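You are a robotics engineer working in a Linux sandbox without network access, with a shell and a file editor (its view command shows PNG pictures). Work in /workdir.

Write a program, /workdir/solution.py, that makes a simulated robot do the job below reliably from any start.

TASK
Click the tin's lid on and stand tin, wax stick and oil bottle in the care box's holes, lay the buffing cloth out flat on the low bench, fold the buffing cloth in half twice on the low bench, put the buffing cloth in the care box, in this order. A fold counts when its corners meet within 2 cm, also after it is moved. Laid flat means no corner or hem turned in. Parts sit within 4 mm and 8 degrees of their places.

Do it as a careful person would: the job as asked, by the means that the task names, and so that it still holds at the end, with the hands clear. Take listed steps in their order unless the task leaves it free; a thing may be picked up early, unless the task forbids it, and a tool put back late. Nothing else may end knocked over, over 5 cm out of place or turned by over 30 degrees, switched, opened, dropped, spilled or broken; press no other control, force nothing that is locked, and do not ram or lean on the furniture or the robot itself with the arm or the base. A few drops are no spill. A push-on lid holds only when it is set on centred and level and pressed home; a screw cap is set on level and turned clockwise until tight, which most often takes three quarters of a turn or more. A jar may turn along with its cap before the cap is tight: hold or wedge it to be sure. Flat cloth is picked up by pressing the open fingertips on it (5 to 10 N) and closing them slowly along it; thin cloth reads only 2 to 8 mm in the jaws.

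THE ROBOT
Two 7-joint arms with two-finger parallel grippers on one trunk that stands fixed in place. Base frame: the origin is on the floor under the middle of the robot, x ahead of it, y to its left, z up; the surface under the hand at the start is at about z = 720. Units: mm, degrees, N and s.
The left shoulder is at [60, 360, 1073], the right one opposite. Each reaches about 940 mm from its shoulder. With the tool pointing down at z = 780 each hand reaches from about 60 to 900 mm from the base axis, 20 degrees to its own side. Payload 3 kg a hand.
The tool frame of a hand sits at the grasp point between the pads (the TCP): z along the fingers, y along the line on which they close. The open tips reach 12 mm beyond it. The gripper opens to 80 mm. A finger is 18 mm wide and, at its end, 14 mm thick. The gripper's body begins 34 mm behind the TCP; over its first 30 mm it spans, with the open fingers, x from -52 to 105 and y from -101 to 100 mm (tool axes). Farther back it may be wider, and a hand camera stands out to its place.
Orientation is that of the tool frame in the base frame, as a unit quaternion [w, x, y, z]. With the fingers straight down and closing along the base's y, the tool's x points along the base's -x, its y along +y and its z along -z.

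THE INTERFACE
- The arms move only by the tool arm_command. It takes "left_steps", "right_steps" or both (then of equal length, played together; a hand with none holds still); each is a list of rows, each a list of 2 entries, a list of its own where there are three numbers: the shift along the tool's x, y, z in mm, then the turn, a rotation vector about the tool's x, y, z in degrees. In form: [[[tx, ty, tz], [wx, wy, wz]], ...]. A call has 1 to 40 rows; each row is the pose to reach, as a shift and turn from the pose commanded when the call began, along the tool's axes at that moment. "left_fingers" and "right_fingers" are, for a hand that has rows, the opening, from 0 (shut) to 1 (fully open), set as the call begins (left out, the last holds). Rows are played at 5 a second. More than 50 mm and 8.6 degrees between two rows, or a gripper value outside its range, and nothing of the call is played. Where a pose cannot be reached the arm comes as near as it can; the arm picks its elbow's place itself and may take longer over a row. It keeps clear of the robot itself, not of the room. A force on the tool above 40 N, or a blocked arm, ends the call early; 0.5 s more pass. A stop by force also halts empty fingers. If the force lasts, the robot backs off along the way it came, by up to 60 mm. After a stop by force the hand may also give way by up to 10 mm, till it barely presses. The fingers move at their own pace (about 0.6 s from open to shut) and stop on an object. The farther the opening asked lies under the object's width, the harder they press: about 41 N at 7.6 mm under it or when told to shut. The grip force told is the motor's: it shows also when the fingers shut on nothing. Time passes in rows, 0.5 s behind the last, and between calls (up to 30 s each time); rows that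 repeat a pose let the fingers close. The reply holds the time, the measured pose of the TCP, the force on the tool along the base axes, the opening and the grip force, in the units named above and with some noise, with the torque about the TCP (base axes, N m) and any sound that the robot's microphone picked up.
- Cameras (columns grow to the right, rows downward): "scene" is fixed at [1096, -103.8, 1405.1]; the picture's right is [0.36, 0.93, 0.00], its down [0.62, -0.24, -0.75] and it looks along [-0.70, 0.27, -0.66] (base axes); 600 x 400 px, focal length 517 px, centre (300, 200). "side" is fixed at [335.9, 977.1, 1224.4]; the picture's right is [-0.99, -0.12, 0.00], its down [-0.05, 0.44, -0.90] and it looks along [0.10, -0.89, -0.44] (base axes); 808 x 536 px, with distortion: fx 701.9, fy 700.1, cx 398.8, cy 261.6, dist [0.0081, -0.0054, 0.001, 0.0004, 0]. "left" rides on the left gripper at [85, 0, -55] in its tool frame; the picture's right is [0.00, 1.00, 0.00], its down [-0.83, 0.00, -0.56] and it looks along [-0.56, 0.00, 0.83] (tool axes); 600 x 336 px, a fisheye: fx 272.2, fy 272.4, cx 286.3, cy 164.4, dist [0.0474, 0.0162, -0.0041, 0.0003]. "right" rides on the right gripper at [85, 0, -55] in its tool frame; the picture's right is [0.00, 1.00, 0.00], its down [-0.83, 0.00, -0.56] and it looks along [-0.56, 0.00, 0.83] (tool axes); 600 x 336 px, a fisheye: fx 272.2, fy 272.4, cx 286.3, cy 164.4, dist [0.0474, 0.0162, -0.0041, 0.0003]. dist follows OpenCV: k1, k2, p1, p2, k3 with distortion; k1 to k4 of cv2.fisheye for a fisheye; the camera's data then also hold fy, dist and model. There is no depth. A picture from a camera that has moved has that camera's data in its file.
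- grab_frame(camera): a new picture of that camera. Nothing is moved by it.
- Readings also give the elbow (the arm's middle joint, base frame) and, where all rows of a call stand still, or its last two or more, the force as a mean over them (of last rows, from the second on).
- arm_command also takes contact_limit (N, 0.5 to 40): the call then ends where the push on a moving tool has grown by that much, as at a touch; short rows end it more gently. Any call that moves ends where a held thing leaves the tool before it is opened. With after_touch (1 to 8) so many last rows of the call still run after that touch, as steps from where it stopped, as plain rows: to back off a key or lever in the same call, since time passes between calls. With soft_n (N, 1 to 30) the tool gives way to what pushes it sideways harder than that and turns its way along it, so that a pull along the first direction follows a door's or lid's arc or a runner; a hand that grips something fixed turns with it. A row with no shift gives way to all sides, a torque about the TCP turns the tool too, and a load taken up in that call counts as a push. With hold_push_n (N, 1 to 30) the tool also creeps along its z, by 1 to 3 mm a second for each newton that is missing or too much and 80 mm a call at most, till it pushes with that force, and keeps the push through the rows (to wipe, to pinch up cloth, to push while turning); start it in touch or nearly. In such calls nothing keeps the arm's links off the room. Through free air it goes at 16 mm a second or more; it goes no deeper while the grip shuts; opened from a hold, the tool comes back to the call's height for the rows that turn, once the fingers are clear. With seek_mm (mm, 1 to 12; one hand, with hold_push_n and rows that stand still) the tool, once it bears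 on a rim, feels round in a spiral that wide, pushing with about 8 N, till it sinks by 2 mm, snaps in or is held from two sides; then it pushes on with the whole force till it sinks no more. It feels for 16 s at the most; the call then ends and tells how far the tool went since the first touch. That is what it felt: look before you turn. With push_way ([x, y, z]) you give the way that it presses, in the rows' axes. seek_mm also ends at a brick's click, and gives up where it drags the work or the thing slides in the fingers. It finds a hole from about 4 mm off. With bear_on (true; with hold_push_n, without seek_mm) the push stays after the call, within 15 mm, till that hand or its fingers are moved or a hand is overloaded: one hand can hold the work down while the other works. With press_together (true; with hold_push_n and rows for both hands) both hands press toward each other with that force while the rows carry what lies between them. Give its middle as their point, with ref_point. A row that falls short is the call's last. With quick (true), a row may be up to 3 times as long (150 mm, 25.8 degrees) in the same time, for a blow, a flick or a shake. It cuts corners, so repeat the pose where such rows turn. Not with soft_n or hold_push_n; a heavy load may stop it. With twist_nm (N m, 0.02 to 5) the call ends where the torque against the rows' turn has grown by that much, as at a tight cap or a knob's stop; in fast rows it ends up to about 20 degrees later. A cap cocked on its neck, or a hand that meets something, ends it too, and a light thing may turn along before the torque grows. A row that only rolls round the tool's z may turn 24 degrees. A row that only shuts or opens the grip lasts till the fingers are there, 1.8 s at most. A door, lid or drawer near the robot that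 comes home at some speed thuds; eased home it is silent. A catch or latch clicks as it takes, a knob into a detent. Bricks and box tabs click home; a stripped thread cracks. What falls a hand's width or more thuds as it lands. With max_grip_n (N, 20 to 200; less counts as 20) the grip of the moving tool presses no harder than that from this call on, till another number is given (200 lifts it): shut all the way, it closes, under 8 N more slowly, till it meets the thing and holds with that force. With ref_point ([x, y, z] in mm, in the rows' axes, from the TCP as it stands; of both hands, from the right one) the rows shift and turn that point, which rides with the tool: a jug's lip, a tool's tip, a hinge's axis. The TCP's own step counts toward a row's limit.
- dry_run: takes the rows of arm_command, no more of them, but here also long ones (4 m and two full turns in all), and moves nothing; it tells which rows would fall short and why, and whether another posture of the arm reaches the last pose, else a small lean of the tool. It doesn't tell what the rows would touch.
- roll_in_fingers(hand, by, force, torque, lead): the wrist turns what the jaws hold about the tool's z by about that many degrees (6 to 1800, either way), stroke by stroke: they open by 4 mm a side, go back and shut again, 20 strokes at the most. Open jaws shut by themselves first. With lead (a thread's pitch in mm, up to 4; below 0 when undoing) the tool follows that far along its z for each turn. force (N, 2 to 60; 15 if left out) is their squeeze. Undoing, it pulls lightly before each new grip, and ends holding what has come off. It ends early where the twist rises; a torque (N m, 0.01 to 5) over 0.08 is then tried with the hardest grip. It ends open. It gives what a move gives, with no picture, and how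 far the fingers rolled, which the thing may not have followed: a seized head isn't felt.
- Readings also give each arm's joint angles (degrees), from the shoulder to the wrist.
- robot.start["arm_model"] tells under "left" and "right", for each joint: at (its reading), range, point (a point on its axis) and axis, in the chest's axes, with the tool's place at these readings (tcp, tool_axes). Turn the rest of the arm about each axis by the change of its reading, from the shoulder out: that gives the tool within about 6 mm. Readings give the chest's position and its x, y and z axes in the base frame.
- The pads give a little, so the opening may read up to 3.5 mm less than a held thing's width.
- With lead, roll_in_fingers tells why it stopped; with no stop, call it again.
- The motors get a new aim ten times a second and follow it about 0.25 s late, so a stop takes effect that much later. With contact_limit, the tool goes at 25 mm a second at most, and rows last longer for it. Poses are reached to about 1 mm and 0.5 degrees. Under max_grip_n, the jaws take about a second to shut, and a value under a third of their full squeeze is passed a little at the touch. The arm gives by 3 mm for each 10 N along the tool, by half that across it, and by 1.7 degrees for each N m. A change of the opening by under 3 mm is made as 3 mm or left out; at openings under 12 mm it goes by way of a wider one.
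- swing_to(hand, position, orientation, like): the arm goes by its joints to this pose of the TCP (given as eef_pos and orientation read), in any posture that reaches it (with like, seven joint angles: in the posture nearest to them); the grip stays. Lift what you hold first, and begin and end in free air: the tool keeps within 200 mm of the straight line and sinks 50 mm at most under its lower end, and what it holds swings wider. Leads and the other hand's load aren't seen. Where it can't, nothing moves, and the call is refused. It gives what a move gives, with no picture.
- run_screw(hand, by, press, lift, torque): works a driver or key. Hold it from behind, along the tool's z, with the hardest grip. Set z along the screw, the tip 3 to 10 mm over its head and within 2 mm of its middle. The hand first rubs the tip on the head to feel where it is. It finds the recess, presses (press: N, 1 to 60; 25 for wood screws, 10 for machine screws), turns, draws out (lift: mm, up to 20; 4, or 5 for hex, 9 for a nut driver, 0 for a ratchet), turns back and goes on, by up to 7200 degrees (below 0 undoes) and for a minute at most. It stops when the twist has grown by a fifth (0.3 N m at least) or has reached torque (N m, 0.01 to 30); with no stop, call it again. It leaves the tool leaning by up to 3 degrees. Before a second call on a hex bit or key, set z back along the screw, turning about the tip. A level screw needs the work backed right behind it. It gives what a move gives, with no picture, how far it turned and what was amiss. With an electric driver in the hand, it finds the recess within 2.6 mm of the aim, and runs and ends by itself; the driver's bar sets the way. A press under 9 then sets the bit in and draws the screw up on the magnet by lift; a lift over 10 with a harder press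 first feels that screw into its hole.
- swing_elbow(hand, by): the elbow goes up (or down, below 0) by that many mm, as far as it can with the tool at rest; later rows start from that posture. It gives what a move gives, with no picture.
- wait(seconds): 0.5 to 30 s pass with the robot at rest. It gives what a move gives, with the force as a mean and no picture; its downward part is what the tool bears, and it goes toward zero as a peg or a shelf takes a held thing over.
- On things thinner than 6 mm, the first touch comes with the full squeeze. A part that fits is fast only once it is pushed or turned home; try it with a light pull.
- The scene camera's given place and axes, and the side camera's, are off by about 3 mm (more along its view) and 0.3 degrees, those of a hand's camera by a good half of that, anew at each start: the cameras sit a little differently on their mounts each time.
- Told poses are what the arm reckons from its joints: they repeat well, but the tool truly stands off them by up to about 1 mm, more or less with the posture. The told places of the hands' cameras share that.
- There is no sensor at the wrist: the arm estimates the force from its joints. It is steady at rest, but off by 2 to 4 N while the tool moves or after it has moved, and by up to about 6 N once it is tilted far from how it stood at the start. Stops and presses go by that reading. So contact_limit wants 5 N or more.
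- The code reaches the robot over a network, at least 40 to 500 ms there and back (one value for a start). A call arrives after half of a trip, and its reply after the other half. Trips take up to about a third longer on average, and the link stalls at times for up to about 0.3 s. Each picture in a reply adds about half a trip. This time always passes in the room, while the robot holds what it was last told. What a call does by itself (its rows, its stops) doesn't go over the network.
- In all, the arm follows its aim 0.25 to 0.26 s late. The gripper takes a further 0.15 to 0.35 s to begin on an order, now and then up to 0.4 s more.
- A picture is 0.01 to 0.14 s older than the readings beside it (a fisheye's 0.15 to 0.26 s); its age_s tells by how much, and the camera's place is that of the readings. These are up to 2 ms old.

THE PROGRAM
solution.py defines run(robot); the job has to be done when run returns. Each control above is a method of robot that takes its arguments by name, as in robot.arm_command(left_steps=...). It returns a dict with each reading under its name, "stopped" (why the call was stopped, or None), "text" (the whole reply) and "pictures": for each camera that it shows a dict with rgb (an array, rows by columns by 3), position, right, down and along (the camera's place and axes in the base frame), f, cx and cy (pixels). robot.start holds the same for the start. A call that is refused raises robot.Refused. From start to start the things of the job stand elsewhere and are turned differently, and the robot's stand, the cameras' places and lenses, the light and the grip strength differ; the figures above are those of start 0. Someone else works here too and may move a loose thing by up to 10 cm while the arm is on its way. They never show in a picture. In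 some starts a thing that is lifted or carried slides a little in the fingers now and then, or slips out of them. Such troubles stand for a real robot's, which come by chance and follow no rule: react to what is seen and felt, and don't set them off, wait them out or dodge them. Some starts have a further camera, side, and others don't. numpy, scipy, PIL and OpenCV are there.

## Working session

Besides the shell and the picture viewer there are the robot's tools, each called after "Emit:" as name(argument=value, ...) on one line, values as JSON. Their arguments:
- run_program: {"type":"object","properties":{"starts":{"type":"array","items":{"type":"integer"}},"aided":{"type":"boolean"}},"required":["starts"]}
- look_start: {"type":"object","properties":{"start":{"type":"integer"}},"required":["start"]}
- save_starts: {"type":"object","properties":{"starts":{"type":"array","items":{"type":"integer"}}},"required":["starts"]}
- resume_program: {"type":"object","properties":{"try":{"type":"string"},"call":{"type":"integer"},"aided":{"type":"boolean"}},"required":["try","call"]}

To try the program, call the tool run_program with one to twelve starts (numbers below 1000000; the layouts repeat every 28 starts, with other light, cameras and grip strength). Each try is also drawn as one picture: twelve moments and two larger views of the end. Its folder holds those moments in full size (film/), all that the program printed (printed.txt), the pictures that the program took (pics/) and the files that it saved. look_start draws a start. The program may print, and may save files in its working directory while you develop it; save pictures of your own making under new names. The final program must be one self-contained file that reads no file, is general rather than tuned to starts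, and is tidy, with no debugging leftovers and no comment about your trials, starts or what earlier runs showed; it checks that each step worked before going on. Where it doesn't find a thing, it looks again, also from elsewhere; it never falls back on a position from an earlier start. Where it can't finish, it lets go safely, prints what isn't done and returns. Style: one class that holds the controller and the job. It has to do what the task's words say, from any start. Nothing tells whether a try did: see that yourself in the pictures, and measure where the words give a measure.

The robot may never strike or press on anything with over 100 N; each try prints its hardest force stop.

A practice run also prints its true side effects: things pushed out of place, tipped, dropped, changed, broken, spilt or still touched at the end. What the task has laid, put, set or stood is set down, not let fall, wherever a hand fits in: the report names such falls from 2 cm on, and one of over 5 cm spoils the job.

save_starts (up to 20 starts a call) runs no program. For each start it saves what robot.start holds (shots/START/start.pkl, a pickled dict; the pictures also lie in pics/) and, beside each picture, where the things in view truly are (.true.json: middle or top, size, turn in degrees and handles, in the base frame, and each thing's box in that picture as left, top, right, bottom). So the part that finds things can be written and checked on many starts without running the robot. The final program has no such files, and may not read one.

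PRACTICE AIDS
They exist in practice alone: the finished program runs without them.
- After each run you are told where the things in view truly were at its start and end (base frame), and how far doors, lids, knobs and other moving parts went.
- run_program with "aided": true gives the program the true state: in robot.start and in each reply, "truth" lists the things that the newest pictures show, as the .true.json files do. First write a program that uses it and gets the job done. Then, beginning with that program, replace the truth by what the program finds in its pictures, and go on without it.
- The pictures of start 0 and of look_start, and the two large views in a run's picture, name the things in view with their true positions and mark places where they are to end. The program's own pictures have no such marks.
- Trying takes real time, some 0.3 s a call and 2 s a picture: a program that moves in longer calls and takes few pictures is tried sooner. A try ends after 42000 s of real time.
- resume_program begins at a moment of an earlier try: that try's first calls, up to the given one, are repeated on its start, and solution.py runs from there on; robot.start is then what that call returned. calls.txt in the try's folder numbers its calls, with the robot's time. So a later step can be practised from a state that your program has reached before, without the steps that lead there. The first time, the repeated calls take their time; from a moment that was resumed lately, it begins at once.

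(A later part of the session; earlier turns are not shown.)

```bash
cd /workdir; sed -n 1,330p src/h_cloth.py
```

```text
    # ---------------------------------------------------------------- handling the cloth

    def free_edge(self):
        """The y from which on the cloth lies well clear of the board."""
        return max(self.in_box(x, 270, 0)[1] for x in (-135, 135)) + 22

    def see_cloth(self):
        """The outline of the cloth, from high above it."""
        self.unwind('left')
        pictures = []
        for x, y in ((70, 410), (0, 50), (230, 200), (150, 650)):
            pictures.append(self.overlook(self.bench + (x, y, 0), 470))
            try:
                middle = cloth_outline(pictures, self.bench + (130, 350, 0), 600, 3).mean(0)
                break
            except RuntimeError:
                self.park('right')
        else:
            raise RuntimeError('the cloth was not found')
        if middle[1] < self.aim['right'][0][1] + 480:
            self.park('right')
        middle[2] = terrain(self.box, middle) + 2
        pictures.append(self.overlook(middle - (0, 85, 0), 470))
        return cloth_outline(pictures, middle, 420, 1, middle[2])

    def holds_cloth(self, hand):
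        return 0.7 < self.opening(hand) < 20

    @staticmethod
    def reaching(hand, point, side):
        """A hand at a point with its camera to one side, leaning no more than its reach asks.
        Low down it leans only so that both fingertips stay level."""
        toward = azimuth(point[:2] - SHOULDER[hand]) + (180 if extension(hand, (point, tool(side))) < 400 else 0)
        level = toward + wrap(side - toward, 180)
        toward = level + wrap(toward - level) * np.clip((point[2] - 765) / 60, 0, 1)
        for lean in range(0, 25 if point[2] < 765 else 80, 2):
            pose = point, tool(side, lean, toward)
            if (228 if point[2] < RIM else 255) < extension(hand, pose) < 703:
                break
        return pose

    def line(self, right, span, along=90):
        """Both hands with the cloth between them, the left one so far from the right toward an azimuth."""
        return {'right': self.reaching('right', right, along + 180),
                'left': self.reaching('left', right + span * heading(along), along)}

    def lifted(self, hands, by):
        return {hand: raised(self.aim[hand], by) for hand in hands}

    def press_on(self, poses, width, push=8):
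        """Sets the fingertips on the cloth, and presses lightly."""
        self.move({hand: raised(pose, 42) for hand, pose in poses.items()},
                  {hand: raised(pose, 2) for hand, pose in poses.items()}, step=22, fingers=dict.fromkeys(poses, width))
        self.stay(poses, 6, hold_push_n=push)

    def pinch(self, poses, width):
        """Presses the open fingertips on the cloth, shuts them and lifts them a little."""
        self.press_on(poses, width)
        if self.stay(poses, 2, 0, hold_push_n=8):
            self.stay(poses, 2, 0, hold_push_n=8)
        lifted = self.lifted(poses, 18)
        if not self.attempt(self.move, lifted, step=9, fingers=dict.fromkeys(poses, 0)):
            self.move(lifted, step=9, rest=2, fingers=dict.fromkeys(poses, 0))
        log('    pinched', width, [self.opening(hand) for hand in poses])  #D

    def let_go(self, hands, width, press=False):
        """Opens the fingers and lifts them off. If they press meanwhile, they spread the pleat that they held."""
        if press:
            self.stay(hands, 4, hold_push_n=6)
        try:
            self.stay(hands, 2, width)
        except RuntimeError:
            self.move(self.lifted(hands, 8))
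            self.stay(hands, 2, width)
        self.move(self.lifted(hands, 70), step=20)

    def hem_pose(self, hand, hem, along, inset, z):
        """A hand's pose so far along a hem and inside it. The hem is given by the way into the cloth across it,
        the way along it, and one end or both: from that end, or from the middle."""
        inward, onward, ends = hem
        point = np.mean(ends, 0) + along * onward + inset * inward
        point[1] = max(point[1], self.free_edge() - 8)
        return self.reaching(hand, at(point, z), azimuth(-inward))

    def look_at_hems(self, hems):
        """Hovers over the hems, and corrects their ends."""
        self.move({hand: raised(self.hem_pose(hand, hem, 25 * (len(hem[2]) == 1), INSET + 6, BENCH), 108)
                   for hand, hem in hems.items()}, rest=2, fingers=dict.fromkeys(hems, 60))
        self.raise_elbows()
        for hand, (inward, onward, ends) in hems.items():
            picture = self.picture(hand)
            for k, end in enumerate(ends):
                seen = corner(cloth_outline([picture], end, 75, 1), azimuth((2 * k - 1) * onward - inward))
                off = np.linalg.norm(seen.point - end)
                if off > 45:
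                    raise RuntimeError('the cloth is no longer in its place')
                if seen.clean or off > 20:
                    ends[k] = seen.point

    def take_hems(self, hems, along=PLEAT / 2 + 8):
        """Pinches hems, closing along them."""
        for deeper in (0, 4, 8):
            self.look_at_hems(hems)
            self.pinch({hand: self.hem_pose(hand, hem, along, INSET + deeper, BENCH + 14)
                        for hand, hem in hems.items()}, PLEAT)
            hems = {hand: hem for hand, hem in hems.items() if not self.holds_cloth(hand)}
            if not hems:
                return
            self.let_go(hems, PLEAT)
        raise RuntimeError('the cloth cannot be pinched')

    @staticmethod
    def side_hems(corners):
        across = unit(corners[1] - corners[0] + (corners[2] - corners[3] if len(corners) > 2 else 0))
        onward = np.cross(across, UP)
        return {'right': (across, onward, list(corners[::3])), 'left': (-across, onward, list(corners[1:3]))}

    def take_sides(self, corners, *how):
        """Both hands pinch the cloth's sides: next to the near corners, or in the middle if all four are given.
        Tells how far apart they hold it, and toward which azimuth."""
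        self.take_hems(self.side_hems(corners), *how)
        tips = {hand: position + 6 * axes[:, 2] for hand, (position, axes) in self.aim.items()}
        return np.linalg.norm(tips['left'] - tips['right']), azimuth(tips['left'] - tips['right'])

    def lay(self, end, way, path, span, along=90, first=()):
        """Lets the hanging cloth down so that it trails flat behind the hands, which go toward an azimuth
        till the right one is at the given end."""
        legs = []
        for above, before in path:
            point = end + above * UP - before * heading(way)
            inward = heading(way) * np.sign((SHOULDER['right'] - point[:2]) @ heading(way)[:2])
            reach = np.interp(point[2], (760, 850, 950), (835, 885, 912))
            back = next((d for d in range(0, 400, 3)
                         if np.linalg.norm((point + d * inward)[:2] - SHOULDER['right']) < reach), 0)
            legs.append(self.line(point + back * inward, span, along))
        self.raise_elbows(['left'])
        self.move(*first, legs[0], step=35, rest=2)
        if not all(self.holds_cloth(hand) for hand in SHOULDER):
            raise RuntimeError('the cloth has slipped out')
        self.raise_elbows()
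        self.move(*legs[1:], step=25)

    def farthest(self, reach):
        """The right hand's greatest x along the free edge."""
        return SHOULDER['right'][0] + np.sqrt(max(reach ** 2 - (self.free_edge() + INSET - SHOULDER['right'][1]) ** 2, 0))

    def withdraw_right(self):
        position, axes = self.aim['right']
        apart = self.reaching('right', at(position - (0, 40, 0), max(position[2], 900)), azimuth(axes[:, 0]))
        away = at((440, min(self.bench[1] - 190, position[1])), 1040)
        left, turned = self.aim['left']
        aside = max(300 - np.linalg.norm((left - position)[:2]), 0) * unit(at(left - position, 0))
        lifted = {'right': self.reaching('right', at(position, max(position[2], 890)), azimuth(axes[:, 0])),
                  'left': self.reaching('left', at(left + aside, max(left[2], 890)), azimuth(turned[:, 0]))}
        self.move(lifted, {'right': apart}, {'right': (away, tool(260))})
        self.unwind('right')

    def trail_cloth(self, hand):
        """Lays the cloth down trailing from one hand, so that its lowest corner comes to lie far out."""
        other = 'left' if hand == 'right' else 'right'
        position = self.aim[hand][0]
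        self.move({hand: self.reaching(hand, at(position, max(position[2], 980)), azimuth(self.aim[hand][1][:, 0])),
                   other: self.aim[other]}, fingers={other: 80})
        self.raise_elbows()
        if hand == 'right':
            self.move({'left': (at(SHOULDER['left'] + (400, 330), 1150), tool(120))})
        else:
            self.withdraw_right()
        y = self.free_edge() + (40 if hand == 'right' else 170)
        near, far = self.near_end(400)[0], self.farthest(880) - 30
        self.move(*({hand: self.reaching(hand, at((x, y), z), 270 if hand == 'right' else 90)}
                    for x, z in ((far - 60, 1170), (far, 1080), (near + 60, 920), (near, BENCH + 40))), step=35)
        self.let_go([hand], 60)

    def drop_cloth(self):
        """After a step with the cloth has failed: lays down what is held of it, and frees the hands.
        Tells whether it was laid down trailing."""
        trailed = False
        try:
            self.stay(SHOULDER, 2)
            hand = next((hand for hand in ('right', 'left') if self.holds_cloth(hand)), None)
            if hand and max(position[2] for position, _ in self.aim.values()) > RIM + 20:
                self.trail_cloth(hand)
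                trailed = True
            elif min(position[2] for position, _ in self.aim.values()) < RIM + 20:
                self.let_go(list(SHOULDER), 24)
            self.withdraw_right()
        except RuntimeError as error:
            log('ERROR (drop)', error)  #D
            self.free_hands()
        return trailed

    def free_hands(self):
        """Lowers what is held, lets go and parks both arms, whatever has gone wrong."""
        for hand in SHOULDER:
            if self.holds_cloth(hand) and self.aim[hand][0][2] > RIM + 20:
                self.attempt(self.move, {hand: (at(self.aim[hand][0], RIM), self.aim[hand][1])}, contact_limit=8)
            self.attempt(self.stay, [hand], 2, 60)
        for hand in ('right', 'left') * 2:
            self.attempt(self.park, hand)

    # ---------------------------------------------------------------- laying the cloth flat

    def hang_up(self, outline, handle):
        """The left hand takes the cloth by its edge, as near to a point as it can, and holds it up."""
        poses = []
        if outline[:, 1].min() < self.bench[1] + 200:
            self.park('right')
        for end in sorted(outline[::12], key=lambda point: np.linalg.norm((point - handle)[:2])):
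            near = outline[np.linalg.norm(outline - end, axis=1) < 25]
            inward = np.cross(at(np.linalg.svd(near[:, :2] - near[:, :2].mean(0))[2][0], 0), UP)
            if cv2.pointPolygonTest(outline[:, :2].astype(np.float32), (end + 10 * inward)[:2].tolist(), False) < 0:
                inward = -inward
            point = at(end + 18 * inward, terrain(self.box, end + 18 * inward) + 15)
            x, y, _ = point - self.bench
            if x > -160 and y < 690 and 330 < np.linalg.norm(point[:2] - SHOULDER['left']) < 770:
                poses.append((point, tool(120 + wrap(azimuth(inward) - 120, 180))))
        pose = next(filter(None, (self.choose('left', None, poses[k:k + 4], 50, poses[k][0][2] - 15)
                                  for k in range(0, len(poses), 4))), None)
        if pose is None:
            raise RuntimeError('the left hand cannot get at the cloth')
        log('    handle', handle[:2].round(), 'taken', pose[0][:2].round())  #D
        self.move({'left': (at(pose[0], 900), pose[1])})
        self.pinch({'left': pose}, PLEAT)
        if not self.holds_cloth('left'):
            raise RuntimeError('the cloth was missed')
        top = at((480, 350), 1400)
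        self.move({'left': raised(self.aim['left'], 150)},
                  {'left': (top, tool(90)), 'right': self.facing(at(top, 1080), 370)}, rest=2, fingers={'right': 80})
        self.raise_elbows(['left'])

    @staticmethod
    def facing(point, distance):
        """The pose from which the right camera looks level at a point, toward the left."""
        axes = tool(275, 56, 95)
        return point - axes @ (distance * CAMERA_ALONG + CAMERA_AT), axes

    def catch_lowest_corner(self):
        """The right hand takes the lowest tip of the hanging cloth, which is a corner; tells how low it hung."""
        top, picture = self.aim['left'][0], self.picture('right')
        sight = lowest_sight(picture)
        tip = picture['position'] + sight * np.linalg.norm((top - picture['position'])[:2]) / np.linalg.norm(sight[:2])
        lift = np.clip(985 - tip[2], -120, 60)
        tip = tip + lift * UP
        self.move({'left': raised(self.aim['left'], lift), 'right': self.facing(tip, 250)}, rest=2)
        for _ in range(3):
            pictures = [self.look('right', self.facing(tip + (x, 0, 0), 250)) for x in (0, -90, 90)]
            origins, sights = np.array([p['position'] for p in pictures]), np.array([lowest_sight(p) for p in pictures])
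            tip, miss = meeting(origins, sights)
            tip[2] = (origins + sights * np.einsum('ij,ij->i', tip - origins, sights)[:, None])[:, 2].min()
            log('    tip', tip.round(), 'miss %.1f' % miss, dev_tip(tip))  #D
            if np.linalg.norm((tip - top)[:2]) > 160 or tip[2] < 900:
                break
            grip, axes = tip + 13 * UP + 3 * heading(90), tool(270, 90, 90)
            self.move({'right': (grip - 110 * heading(90), axes)}, {'right': (grip, axes)}, step=30)
            self.stay(['right'], 3, 0)
            if self.holds_cloth('right'):
                return np.linalg.norm(self.aim['left'][0] - grip)
            self.move({'right': (grip - 130 * heading(90), axes)}, fingers={'right': 80})
        raise RuntimeError('the lowest corner of the cloth was not caught')

    def near_end(self, hang):
        """Where the right hand ends when it lays cloth toward the robot: as far out as its reach allows."""
        x = np.clip(self.farthest(912) - hang - 45, self.bench[0] - 135, 480)
        return np.array([x, self.free_edge() + INSET, BENCH + 17])

    def take_next_corner(self, length):
        """Lays the cloth down between both hands, so that a second corner points outward, and takes that."""
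        span = length - 15
        along = 90 - np.degrees(np.arccos(min(375 / span, 1)))
        self.lay(self.near_end(330) + 25 * UP, 180, taut(300, 370), span, along)
        self.let_go(['left'], 80)
        held = at(self.aim['right'][0], BENCH + 2)
        middle = held + 200 * heading(along) + 200 * heading(along - 90)
        outline = cloth_outline([self.look('left', self.viewpoint(middle, 420, 90, 20))], middle, 300, 2)
        apex = corner(outline, along - 110)
        log('    apex', apex.point.round(), 'from held %.0f' % np.linalg.norm(held - apex.point), 'length %.0f' % length)  #D
        if not (190 if apex.clean else 220) < np.linalg.norm(held - apex.point) < 390:
            raise RuntimeError('no neighbouring corner came out')
        hem = unit(held - apex.point)
        self.take_hems({'left': (hem, np.cross(hem, UP), [apex.point])})

    def lay_outward(self):
        """Stretches the held hem and lets the cloth down away from the robot, so that its free corners lie near.
        The far part is left folded back widely, because a wide flap falls open again and a narrow one does not."""
        y = self.free_edge() + INSET + 6
        span = np.clip(np.linalg.norm(self.aim['left'][0] - self.aim['right'][0]) - 15, 240, 285)
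        self.move(self.lifted(SHOULDER, 50), self.line(at((460, y), 850), span), step=35)
        self.raise_elbows(['left'])
        self.move(self.line(at((460, y), BENCH + 362), span), step=35, rest=1)
        self.move({'left': (self.aim['left'][0] + (0, 340 - span, 0), self.aim['left'][1])}, step=5, contact_limit=5)
        span = self.aim['left'][0][1] - self.aim['right'][0][1] - 10
        log('    span %.0f' % span)  #D
        self.lay(np.array([np.clip(self.farthest(835), self.bench[0] + 110, 695), y, BENCH + 37]), 0, SWEEP, span)
        self.let_go(list(SHOULDER), 60)

    def lay_inward(self):
        """Lets the cloth down toward the robot, so that it lies flat but for the held hem."""
        hang, span = CLOTH - PLEAT - 8, CLOTH - 2 * INSET + 2
        self.lay(self.near_end(hang), 180, taut(hang, hang + 45), span, first=[self.lifted(SHOULDER, 90)])
        self.let_go(list(SHOULDER), PLEAT, press=True)

    def smooth(self, corners):
        """Presses on the near corners and draws them out, which pulls the ridges out of the cloth."""
        hems = self.side_hems(corners[:2])
        self.look_at_hems(hems)
        poses = {hand: self.hem_pose(hand, hem, 14, 13, BENCH + 14) for hand, hem in hems.items()}
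        point = poses['left'][0]
        if np.linalg.norm(point[:2] - SHOULDER['left']) < 490:
            poses['left'] = point + UP, tool(90, 10, azimuth(SHOULDER['left'] - point[:2]))
        self.stay(SHOULDER, 2, 0)
        self.press_on(poses, 0)
        room = min(self.aim[hand][0][0] for hand in SHOULDER) - self.bench[0] + 180
        pull = np.clip(CLOTH + 8 - sides(corners)[1::2].min(), 0, max(room, 10))
        out = (CLOTH - np.linalg.norm(hems['left'][2][0] - hems['right'][2][0])) / 2 + 4
        log('    smooth pull %.0f out %.0f' % (pull, out))  #D
        self.move({hand: (self.aim[hand][0] - pull * onward - out * inward, self.aim[hand][1])
                   for hand, (inward, onward, _) in hems.items()}, step=6, rest=1, hold_push_n=6)
        self.move(self.lifted(SHOULDER, 15), step=15)
        self.let_go(list(SHOULDER), 30)

    def uncurl(self, tip):
        """Takes a corner that curls up by its faces, bends it back and lets it fall flat. Tells whether it was caught,
        which it is not if it curls under."""
        crease = at(tip.point - (max(tip.short, 10) + 3) * tip.out, BENCH)
        width = np.clip(2 * tip.short + 24, 44, 80)

        def pose(inside, high, pitch=0):
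            return self.leading(crease - inside * tip.out + high * UP, tip.out, pitch, wrist_middle('left', crease))
```

```bash
cd /workdir; sed -n 330,660p src/h_cloth.py; cat src/i_job.py src/z_dev.py
```

```text
            return self.leading(crease - inside * tip.out + high * UP, tip.out, pitch, wrist_middle('left', crease))
        if any(terrain(self.box, crease + (width / 2 + 20) * heading(side)) > BENCH for side in azimuth(tip.out) + np.array([-20, 20, 160, 200])):
            return False
        self.move(pose(0, 50), pose(0, 4), step=20, rest=1, fingers={'left': width})
        self.stay(['left'], 3, 0)
        caught = self.holds_cloth('left')
        log('    uncurl', self.opening('left'))  #D
        if caught:
            self.move(pose(20, 50), pose(110, 60, 30), pose(110, 60, 30), pose(35, 60), pose(14, 40), step=18, rest=1)
        self.let_go(['left'], 70 if caught else 30)
        return caught

    def tidy_corner(self, point, toward, feel=False):
        """Looks at a corner from close above, and uncurls it if it ends short; if asked, also feels whether a sharp one
        stands up, which would tuck it under in the first fold. Gives it, if its hems are straight."""
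        before = 32
        for again in (True, True, False):
            picture = self.overlook(point - 10 * heading(toward), 260, 45 if point[0] > 600 else 135 if point[0] < 400 and point[1] > 200 else 90)
            tip = hems_meeting(cloth_outline([picture], point, 150, 1), toward)
            log('    tidy', point[:2].round(), tip and 'short %.1f' % tip.short, tip and dev_corner(tip))  #D
            if not (again and tip and (tip.short < before - 2 if tip.short > SHARP else feel) and self.uncurl(tip)):
                return tip
            before = tip.short

    def begin_anew(self, outline, done, trailed):
        """Hangs the cloth up, finds two neighbouring corners and lays it out by them."""
        corners, stray = quad(outline)
        right, left = corner(outline, 225), corner(outline, 135)
        if area(outline) < 0.35 * CLOTH ** 2 and sides(corners).min() > 140 and stray < 22:
            handle = corners[2] + 110 * unit(corners[3] - corners[2])
        elif trailed:
            handle = corner(outline, 0).point - (100, 0, 0)
        elif done:
            near = 140 * unit(left.point - right.point)
            handle = left.point - near if left.clean else right.point + near
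        else:
            handle = outline.mean(0)
        self.hang_up(outline, handle)
        self.take_next_corner(self.catch_lowest_corner())
        self.lay_outward()

    def lay_again(self, outline, done):
        """Takes the cloth by its near corners, if they show, and lays it inward if they are the cloth's own, else outward.
        Either turns up corners that were curled under. Gives the way, or None."""
        ends = [corner(outline, 225), corner(outline, 135)]
        near = ends[1].point - ends[0].point
        outs = next((k for k, step in enumerate(done[::-1]) if step != 'out'), len(done))
        if not (area(outline) > CLOTH ** 2 / 2 and abs(azimuth(near) - 90) < 25 and 235 < np.linalg.norm(near) < 375):
            return None
        short = [0, 0]
        for k, end in enumerate(ends):
            if not end.clean:
                tip = np.linalg.norm(near) > 300 and self.tidy_corner(end.point, azimuth(near) + 135 - 90 * k)
                short[k] = tip.short if tip else np.inf
                ends[k] = tip if short[k] < 20 else end
        points = [end.point for end in ends]
        if outs and max(short) < (8 if outs == 1 else 20) and 334 < np.linalg.norm(points[1] - points[0]) < 366:
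            self.take_sides(points)
            self.lay_inward()
            return 'in'
        if outs < 3 and done.count('in') < 6:
            self.take_sides(points, 44 if 8 < max(short) < 20 else 28)
            self.lay_outward()
            return 'out'
        return None

    def flatten(self, trailed):
        """Lays the cloth flat, and gives its corners. Each round improves on the last, or begins anew."""
        done, failures = [], 0
        while self.reading['clock'] < PATIENCE:
            outline = self.see_cloth()
            corners, stray = quad(outline)
            shortest, last = sides(corners).min(), ''.join(done[-1:])
            log('  sheet area %.2f' % (area(outline) / CLOTH ** 2), sides(corners).round(), 'stray %.0f' % stray, done[-1:], dev_cloth())  #D
            if last == 'sharp' and shortest > 338 and stray < 9:
                return corners
            DEV.enough()  #D
            try:
                if failures > 1:
                    step = None
                elif last in ('', 'in') and 290 < shortest < 344 and stray < 30:
                    self.smooth(corners)
                    step = 'smooth'
                elif last in ('', 'in', 'smooth') and shortest > 315 and stray < 30:
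                    tips = [self.tidy_corner(point, azimuth(point - corners.mean(0)), k > 1) for k, point in enumerate(corners)]
                    step = 'sharp' if all(tip and tip.short < SHARP + 1 + done.count('in') for tip in tips) else 'blunt'
                else:
                    step = self.lay_again(outline, done)
                if step is None:
                    before, done = done, []
                    self.begin_anew(outline, before, trailed)
                done.append(step or 'out')
                if step not in ('sharp', 'blunt'):
                    self.withdraw_right()
            except RuntimeError as error:
                log('ERROR', error)  #D
                trailed = self.drop_cloth()
                done, failures = ([], 0) if trailed else (done + done[-1:], failures + 1)
            else:
                trailed, failures = False, 0
        raise RuntimeError('the cloth does not come to lie flat')

    # ---------------------------------------------------------------- folding the cloth

    def tip_over(self, hands, way, far):
        """Opens the fingers on the standing crease, and sweeps it over toward an azimuth."""
        self.stay(hands, 2, 24)
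        self.move(*({hand: (self.aim[hand][0] + onward * heading(way) + high * UP, self.aim[hand][1]) for hand in hands}
                    for onward, high in ((10, 10), (far, 12))), step=8)
        self.move(self.lifted(hands, 60), step=20)

    def see_folded(self, middle, length, allowed=25):
        """The corners of the folded cloth, which has to be of the given length and half its own width."""
        picture = self.overlook(middle - (0, 30, 0), 240 + length / 2)
        corners, stray = quad(cloth_outline([picture], middle, 320, 1, middle[2]))
        log('  == folded', length, sides(corners).round(), 'stray %.0f' % stray, dev_cloth() if length > 200 else dev_rel())  #D
        if abs(sides(corners) - (CLOTH / 2, length) * 2).max() > 28 or stray > allowed:
            raise RuntimeError('the cloth is not folded evenly')
        return corners

    def see_stack(self, corners):
        """The corners of the plies, the uppermost first, at the far left corner of the cloth folded in four."""
        stack = ply_corners(self.overlook(corners[2], 200), corners[2], azimuth(corners[2] - corners[0]))
        log('  == stack %.1f' % spread(stack), (stack - stack[0])[:, :2].round().tolist(), stack[0, :2].round(), dev_rel(), dev_abs())  #D
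        return stack

    def fold_once(self, corners):
        """Lifts the flat cloth by its middle line, and lays it down doubled, lengthwise away from the robot."""
        span, along = CLOTH - 2 * INSET + 2, self.take_sides(corners, 0)[1]
        middle = (self.aim['left'][0] + self.aim['right'][0]) / 2
        first = [self.line(at(middle - span / 2 * heading(a), z), span, a)
                 for a, z in ((along, 830), (along, 935), (60, 935), (30, 935))]
        end = np.array([384, self.free_edge() + 26, BENCH + 21])
        room = SHOULDER['right'][1] + np.sqrt(900 ** 2 - (end[0] - SHOULDER['right'][0]) ** 2) - end[1]
        self.lay(end, 270, [(above, before * np.clip(room / 300, 0.6, 1)) for above, before in DOUBLED], span, 0, first)
        self.tip_over(SHOULDER, 270, 32)
        self.withdraw_right()
        return self.see_folded(at(end + (span / 2, 68, 0), BENCH + 3), CLOTH)

    @staticmethod
    def leading(tips, way, pitch, side=135):
        """The left hand with its fingertips at a point, closing along a way and leaning toward it;
        its camera points as nearly as that allows toward a side."""
        axes = tool(side + wrap(azimuth(way) + 90 - side, 180), pitch, azimuth(-way))
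        return {'left': (tips - 12 * axes[:, 2], axes)}

    @staticmethod
    def abreast(middle, span, way, roll, apart=0):
        """Both hands with their fingertips at the ends of a span across a way, closing along it and leaning toward it
        by the roll. Their wrists lean apart: the right one by 10 degrees or as its reach asks, and both by so much more."""
        across = np.cross(UP, way)

        def pose(side, splay):
            axes = turn(-across, roll) @ tool(azimuth(side), -splay)
            return middle + span / 2 * side - 12 * axes[:, 2], axes
        poses = [pose(-across, splay) for splay in range(10 + apart, 22)]
        return {'left': pose(across, apart), 'right': next((p for p in poses if extension('right', p) < 704), poses[-1])}

    def ply_stays(self, edge, inward):
        """Whether cloth still lies where a lifted edge lay."""
        picture = self.picture('left')
        behind = np.array([edge + 8 * inward + aside * np.cross(inward, UP) for aside in range(0, 40, 2)])
        seen = sample(evidence(picture, 'cloth'), project(picture, behind[None])).mean()
        log('  == left behind %.2f' % seen, dev_rel())  #D
        return seen >= 0

    def see_edge(self, hand, end, along, inward, far):
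        """Where an edge of the folded cloth lies, so far along from its end, of which a guess is given."""
        outline = cloth_outline([self.picture(hand)], end + far / 1.5 * along, 60 + far / 1.5, 1, end[2])
        end, expected = corner(outline, azimuth(-inward - along)).point, end
        onward, inside = ((outline - end) @ np.array([along, inward]).T).T
        edge = inside[(abs(onward - far) < 12) & (inside < 25)]
        if np.linalg.norm(end - expected) > 45 or len(edge) == 0:
            raise RuntimeError('the cloth is no longer in its place')
        log('    end', end.round(), 'edge', (end + far * along + edge.min() * inward).round(), dev_abs())  #D
        return end + far * along + edge.min() * inward

    def see_end(self, ends, inward):
        """Where both hands go on an edge of the folded cloth, whose right and left ends are given roughly:
        the middle between them, their span, and the way across the edge away from the robot."""
        across = unit(ends[1] - ends[0])
        right = self.see_edge('right', ends[0], across, inward, DEV.right)
        left = self.see_edge('left', ends[1], -across, inward, DEV.inset)
        return (left + right) / 2, np.linalg.norm(left - right), np.cross(unit(left - right), UP)

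    def hover_at(self, ends):
        """Brings both hands over the near edge of the folded cloth, and looks where they go on it."""
        middle, way = ends.mean(0), np.cross(unit(ends[1] - ends[0]), UP)
        if np.linalg.norm(self.aim['right'][0] - middle) > 200:
            self.swing('left', raised(self.abreast(middle + 50 * way, SPAN + 200, way, 0)['left'], 200))
            self.swing('right', raised(self.abreast(middle + 50 * way, SPAN + 100, way, 0)['right'], 160))
        self.move(self.abreast(middle + 32 * way + 90 * UP, SPAN, way, 0), rest=2, fingers=dict.fromkeys(SHOULDER, 70))
        return self.see_end(ends, way)

    def take_end(self, ends):
        """Both hands take the halved cloth by its near end. One finger of each stands on the cloth, and the other
        sweeps both plies up from beside it. If a ply stays behind, the other is laid back and they try again."""
        for width, beside, roll in DEV.pinches:
            edge, span, way = self.hover_at(ends)
            point = edge + (width / 2 - beside) * way + UP
            self.pinch(self.abreast(point, span, way, roll), width)
            self.picture('left'); self.picture('right'); log('  == grip', width, [self.opening(hand) for hand in SHOULDER], dev_rel())  #D
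            if self.opening('left') > TWO_PLIES and self.holds_cloth('right'):
                lifted = self.abreast(point + 15 * way + 30 * UP, span, way, 0)
                self.move(lifted, self.abreast(point + 50 * way + 55 * UP, span, way, 0), step=20, rest=2)
                if not self.ply_stays(edge + span / 2 * np.cross(UP, way), way):
                    return point, span, way
                self.move(lifted, step=15)
            self.move(self.abreast(point + 4 * UP, span, way, 0), step=15)
            self.let_go(list(SHOULDER), 64)
        raise RuntimeError('the cloth cannot be taken by both its plies')

    def fold_again(self, corners):
        """Lifts the near end of the halved cloth, which draws the far end within reach, and lays it on that."""
        start, span, way = self.take_end(corners[:2])
        across, goal = np.cross(UP, way), min(self.farthest(825), 560)
        top = start + (goal - 195 - start[0]) * way + 205 * UP
        for _ in range(3):
            self.move(self.abreast(top, span, way, -10), step=20, rest=2)
            expected = at(top + 195 * way + CLOTH / 4 * across, BENCH + 3)
            far = corner(cloth_outline([self.picture('left')], expected, 130, 1, BENCH + 3), azimuth(way + across)).point
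            log('  == drawn', top.round(), far.round(), dev_abs())  #D
            if far[0] < goal + 12:
                break
            top = top + 0.7 * (far[0] - goal) * UP
        end = at(far - (span / 2 + DEV.inset) * across, BENCH)
        self.move(*(self.abreast(end + above * UP - before * way, span, way, roll) for above, before, roll in OVER),
                  step=20, rest=2)
        end, _, way = self.see_end([far - CLOTH / 2 * across, far], -way)
        self.move(self.abreast(at(end - DEV.short * way + DEV.aside * across, BENCH + DEV.land), span, way, DEV.roll), step=15, rest=1)
        if not all(self.holds_cloth(hand) for hand in SHOULDER):
            raise RuntimeError('the cloth has slipped out')
        self.picture('left'); self.picture('right'); log('  == over', dev_rel())  #D
        DEV.release(self, way)
        self.withdraw_right()
        corners = self.see_folded(at(end - 85 * way, BENCH + 6), CLOTH / 2)
        if spread(self.see_stack(corners)) > DEV.spread:
            raise RuntimeError('the corners of the cloth do not meet')
        return corners

    # ---------------------------------------------------------------- putting the cloth in

    def lift_packet(self, ends):
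        """Both hands take the folded cloth by the ends of its spine, and lift it; gives their span. They advance while
        they shut, because a finger that drew back on the cloth would roll its upper half off the lower."""
        edge, span, way = self.hover_at(ends)
        width, beside, roll, drift, push = DEV.spine  #D
        middle = edge + (width / 2 - beside) * way + 2 * UP
        self.press_on(self.abreast(middle, span, way, roll), width, push)
        self.stay(SHOULDER, 4, hold_push_n=push)
        self.picture('left'); log('  == pressed', dev_rel(), dev_abs())  #D
        self.play({hand: [(position + onward * way, axes) for onward in drift]
                   for hand, (position, axes) in self.aim.items()}, dict.fromkeys(SHOULDER, 0), hold_push_n=push)
        self.move(self.lifted(SHOULDER, 9), rest=2, fingers=dict.fromkeys(SHOULDER, 0))
        for hand in SHOULDER: self.picture(hand)  #D
        log('  == spine', width, [self.opening(hand) for hand in SHOULDER], dev_rel(), dev_abs())  #D
        if self.opening('left') < FOUR_PLIES or not self.holds_cloth('right'):
            raise RuntimeError('the cloth was not taken by all its plies')
        self.move(*(self.abreast(middle + onward * way + high * UP, span, way, roll, apart) for onward, high, roll, apart
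                    in ((45, 35, 5, 0), (70, 110, 10, 2), (95, 200, 12, 5), (110, 280, 15, 5))), step=25)
        return span

    def put_in_box(self, corners):
        """Carries the folded cloth by its spine, and draws it in over the far wall of the box, which keeps its plies flat."""
        span, way = self.lift_packet(corners[:2]), self.box.axes[:, 0]
        legs = [self.abreast(self.in_box(x, -42, z), span, way, roll, 5) for x, z, roll in DRAW]
        self.move(legs[0], step=35, rest=2)
        self.raise_elbows()
        self.picture('left'); log('  == hanging', [self.opening(hand) for hand in SHOULDER], dev_rel())  #D
        if not all(self.holds_cloth(hand) for hand in SHOULDER):
            raise RuntimeError('the cloth has slipped out')
        self.move(*legs[1:], step=20, rest=1)
        self.picture('left'); log('  == down', dev_rel())  #D
        self.tip_over(SHOULDER, azimuth(-way), 18)
        self.move(self.lifted(SHOULDER, 110))
        self.park('right')

    def shift_cloth(self, x, y, by):
        """Sets the shut left fingers lightly on the cloth in the box, and draws it so far toward the far wall."""
        pose = self.in_box(x, y, FLOOR + 19), tool(135)
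        self.move({'left': raised(pose, 100)}, fingers={'left': 0})
        self.press_on({'left': pose}, 0, 5)
        self.move({'left': (self.aim['left'][0] + by * self.box.axes[:, 0], pose[1])}, step=5, rest=1, hold_push_n=5)
        self.move(self.lifted(['left'], 15), step=15)
        self.move({'left': (at(self.aim['left'][0], pose[0][2] + 100), pose[1])})

    def square_up(self):
        """Sees that the corners of the cloth in the box meet. Its upper half tends to come short, and is then drawn
        to the far wall, at which the lower half stops; the whole is drawn off the wall again, so that no ply leans on it."""
        for last in (False, False, True):
            corners = self.see_folded(self.in_box(0, -39, FLOOR + 6), CLOTH / 2, 40)
            stack = self.see_stack(corners)
            lag = ((stack - stack[0]) @ self.box.axes[:, 0]).max()
            if spread(stack) < (DEV.meet + 3 if last or lag < 9 else DEV.meet):
                return
            if last or lag < 9:
                break
            for _ in range(4):
                gap = WALL - (stack[0] - self.box.middle) @ self.box.axes[:, 0]
                if gap < 9:
                    break
                self.shift_cloth(WALL - gap - 28, -4, (gap - 2) / 2)
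                stack = self.see_stack(corners)
            self.shift_cloth(30, -36, -15)
        raise RuntimeError('the corners of the cloth do not meet')

    def pack_cloth(self):
        """Lays the cloth flat, folds it twice and puts it in; begins anew if one of these did not come out right."""
        trailed = False
        DEV.cloth = 1  #D
        while True:
            try:
                corners = self.flatten(trailed)
                log('  == flat'); DEV.vary()  #D
                corners = self.fold_again(self.fold_once(corners))
                self.find_box()
                self.put_in_box(corners)
                return self.square_up()
            except RuntimeError as error:
                log('ERROR', error)  #D
                DEV.enough()  #D
                trailed = self.drop_cloth()
                if self.reading['clock'] > PATIENCE:
                    raise

    # ---------------------------------------------------------------- the job

    def take_stock(self):
        """Looks where the box stands, and if that is news, where the things are."""
        names = [name for name in (['tin'] if self.lid_on else ['lid', 'open tin']) + ['stick', 'bottle']
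                 if not (self.load and self.load.name == name)]
        if self.find_box():
            self.survey([name for name in names if not (name in self.things and self.in_hole(name, self.things[name]))])
        for name in names:
            if name not in self.things:
                self.attempt(self.find, name)

    def recover(self):
        """After a step with the small things has failed: sets down what is still held, and frees the hands."""
        self.stay(SHOULDER, 3)
        if self.load and self.opening(self.load.hand) < 8:
            self.load = None
        for hand in SHOULDER:
            if not (self.load and self.load.hand == hand) and self.opening(hand) < 70:
                self.attempt(self.stay, [hand], 3, self.opening(hand) + 10)
            self.move({hand: raised(self.aim[hand], max(900 - self.aim[hand][0][2], 0))})
        if self.load and (self.load.hand == 'right' or self.load.name == 'lid'):
            self.put_aside()
        self.take_stock()
        if self.load:
            self.put_aside()

    def persist(self, step, *arguments, tries=5):
        for _ in range(tries - 1):
            try:
                return step(*arguments)
            except RuntimeError as error:
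                log('ERROR', error)  #D
                self.attempt(self.recover)
        return step(*arguments)

    def do(self):
        """Does the steps in their order, and tells what is left undone."""
        steps = [('finding the care box', self.persist, self.take_stock),
                 ('clicking the lid on the tin', self.persist, self.close_tin),
                 *((f'standing the {name} in its hole', self.persist, self.stow, name) for name in HOLES),
                 ('laying the cloth flat, folding it twice and putting it in the box', self.pack_cloth)]
        for k, (_, step, *arguments) in enumerate(steps):
            try:
                step(*arguments)
            except RuntimeError as error:
                print(f'Stopped, because {error}. Not done:', '; '.join(name for name, *_ in steps[k:]))
                if self.load:
                    self.attempt(self.put_aside)
                break
        self.free_hands()


import pickle, time, traceback
DEV = SimpleNamespace(n=0, truth=None, t=time.time(), pinches=[(32, 4, 5)] * 3, short=9, aside=3, inset=20, land=23, roll=-7, meet=13, release=lambda job, way: job.let_go(list(SHOULDER), 36), spine=(48, 5, 3.5, (0, 7, 14, 20), 9), right=8, spread=18, enough=lambda: 0, vary=lambda: 0)
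TRUE = {'open tin': 'polish tin', 'tin': 'polish tin', 'lid': 'polish lid', 'stick': 'wax stick', 'bottle': 'oil bottle', 'cloth': 'buffing cloth', 'box': 'care box'}
def log(*a):
    with open('log.txt', 'a') as f: print(*a, file=f)
def true(name):
    for t in DEV.truth or []:
        if t['name'] == TRUE[name] and 'centre' in t: return t
def dev_call(job, paths, first, options):
    DEV.n += 1; r = job.reading; DEV.truth = r.get('truth')
    known = ('eef_pos', 'orientation', 'force', 'torque', 'opening', 'angles', 'elbow', 'chest', 'clock', 'text', 'pictures', 'truth', 'stopped', 'joints allow', 'stops so far')
    extra = {k: v for k, v in r.items() if not any(w in k for w in known)}
    for h, p in paths.items():
        pm, rm = job.pose(h); g = p[first:first + 40][-1]
        log(f'  #{DEV.n} {h[0]} t={r["clock"]} rt={time.time()-DEV.t:.0f} n={len(p)} {",".join(k[:6] for k in options)} at {pm.round()} err {(pm-g[0]).round(1)} {angle_between(rm, g[1]):.1f} F {np.round(r[h+"_contact_force"])} op {r[h+"_opening"]} J {np.round(r[h+"_joint angles"]).astype(int).tolist()} {r["stopped"] or ""} {extra or ""}')
def dev_dry(job, hand, poses, reply):
    DEV.n += 1
    bad = [v for k, v in reply.items() if 'fall short' in k]
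    if bad: log(f'  #{DEV.n} dry {hand} {poses[-1][0].round()} side {twist(hand, *poses[-1])[1]:.0f} FAIL', str(bad)[:140])
def dev_picture(job, hand, picture, reply):
    DEV.n += 1; DEV.truth = reply.get('truth')
    import inspect
    note = [f.function for f in inspect.stack()[2:5] if f.function not in ('look', '<listcomp>')][0]
    log(f'  #{DEV.n} picture {hand} {note}', ' '.join(f"{k[0]}{np.array(true(k)['centre']).astype(int).tolist()}/{true(k)['tilt']}" for k in ('tin', 'lid', 'stick', 'bottle') if true(k)) if not getattr(DEV, 'cloth', 0) else '')
    if getattr(DEV, 'cloth', 0) and true('cloth'): t = true('cloth'); log('     cloth', np.array(t['own_corners']).astype(int).tolist(), 'top', t['top_z'], 'open', t['lies_open'])
    pickle.dump({'pic': picture, 'truth': DEV.truth, 'white': job.white[hand], 'load': job.load and dict(vars(job.load)), 'last': {k: v for k, v in job.reading.items() if k not in ('pictures', 'text', 'arm_model')}}, open(f'p{DEV.n:03d}_{note}.pkl', 'wb'))
def dev_thing(job, name, pose, note):
    t = true(name)
    if pose is None: return log('   ', note, name, 'None')
    log('   ', note, name, pose.middle.round(1), 'tilt %.0f az %.0f match %.2f' % (tilt(pose), azimuth(pose.axes[:, 2 if tilt(pose) > 1 else 0]), pose.match), t and f"err {(pose.middle - t['centre']).round(1)} true tilt {t['tilt']}")
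def dev_cloth():
    t = true('cloth')
    if not t: return ''
    K = np.array(t['own_corners'], float)
    return 'TRUE open %.2f top %.0f sides %s diag %s z %s' % (t['lies_open'], t['top_z'], sides(K).round().astype(int).tolist(), np.linalg.norm(K[:2] - K[2:], axis=1).round().astype(int).tolist(), (K[:, 2] - 720).astype(int).tolist())
def dev_rel():
    t = true('cloth')
    if not t: return 'unseen'
    K = np.array(t['own_corners'], float); o = np.argsort(K[:, 2], kind='stable')
    return 'TRUE spread %.0f / %.0f' % tuple(max(np.linalg.norm((a - b)[:n]) for a in K for b in K) for n in (2, 3)) + ' %s top %d' % ((K - (*K[0, :2], 720)).round().astype(int).tolist(), t['top_z'])
def dev_tip(tip):
    t = true('cloth')
    if not t: return ''
    K = np.array(t['own_corners'], float); d = K - tip
    return 'true %s z %s' % (d[np.argmin(np.linalg.norm(d, axis=1))].round().astype(int).tolist(), np.sort(d[:, 2]).astype(int).tolist())
def dev_abs():
    t = true('cloth')
    return np.array(t['own_corners']).astype(int).tolist() if t else ''
def dev_corner(tip):
    t = true('cloth')
    if not t: return ''
    K = np.array(t['own_corners'], float); k = np.argmin(np.linalg.norm(K - tip.point, axis=1))
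    return 'TRUE K%d short %.0f z %.0f' % (k, (tip.point - K[k]) @ tip.out, K[k, 2] - 720)
```

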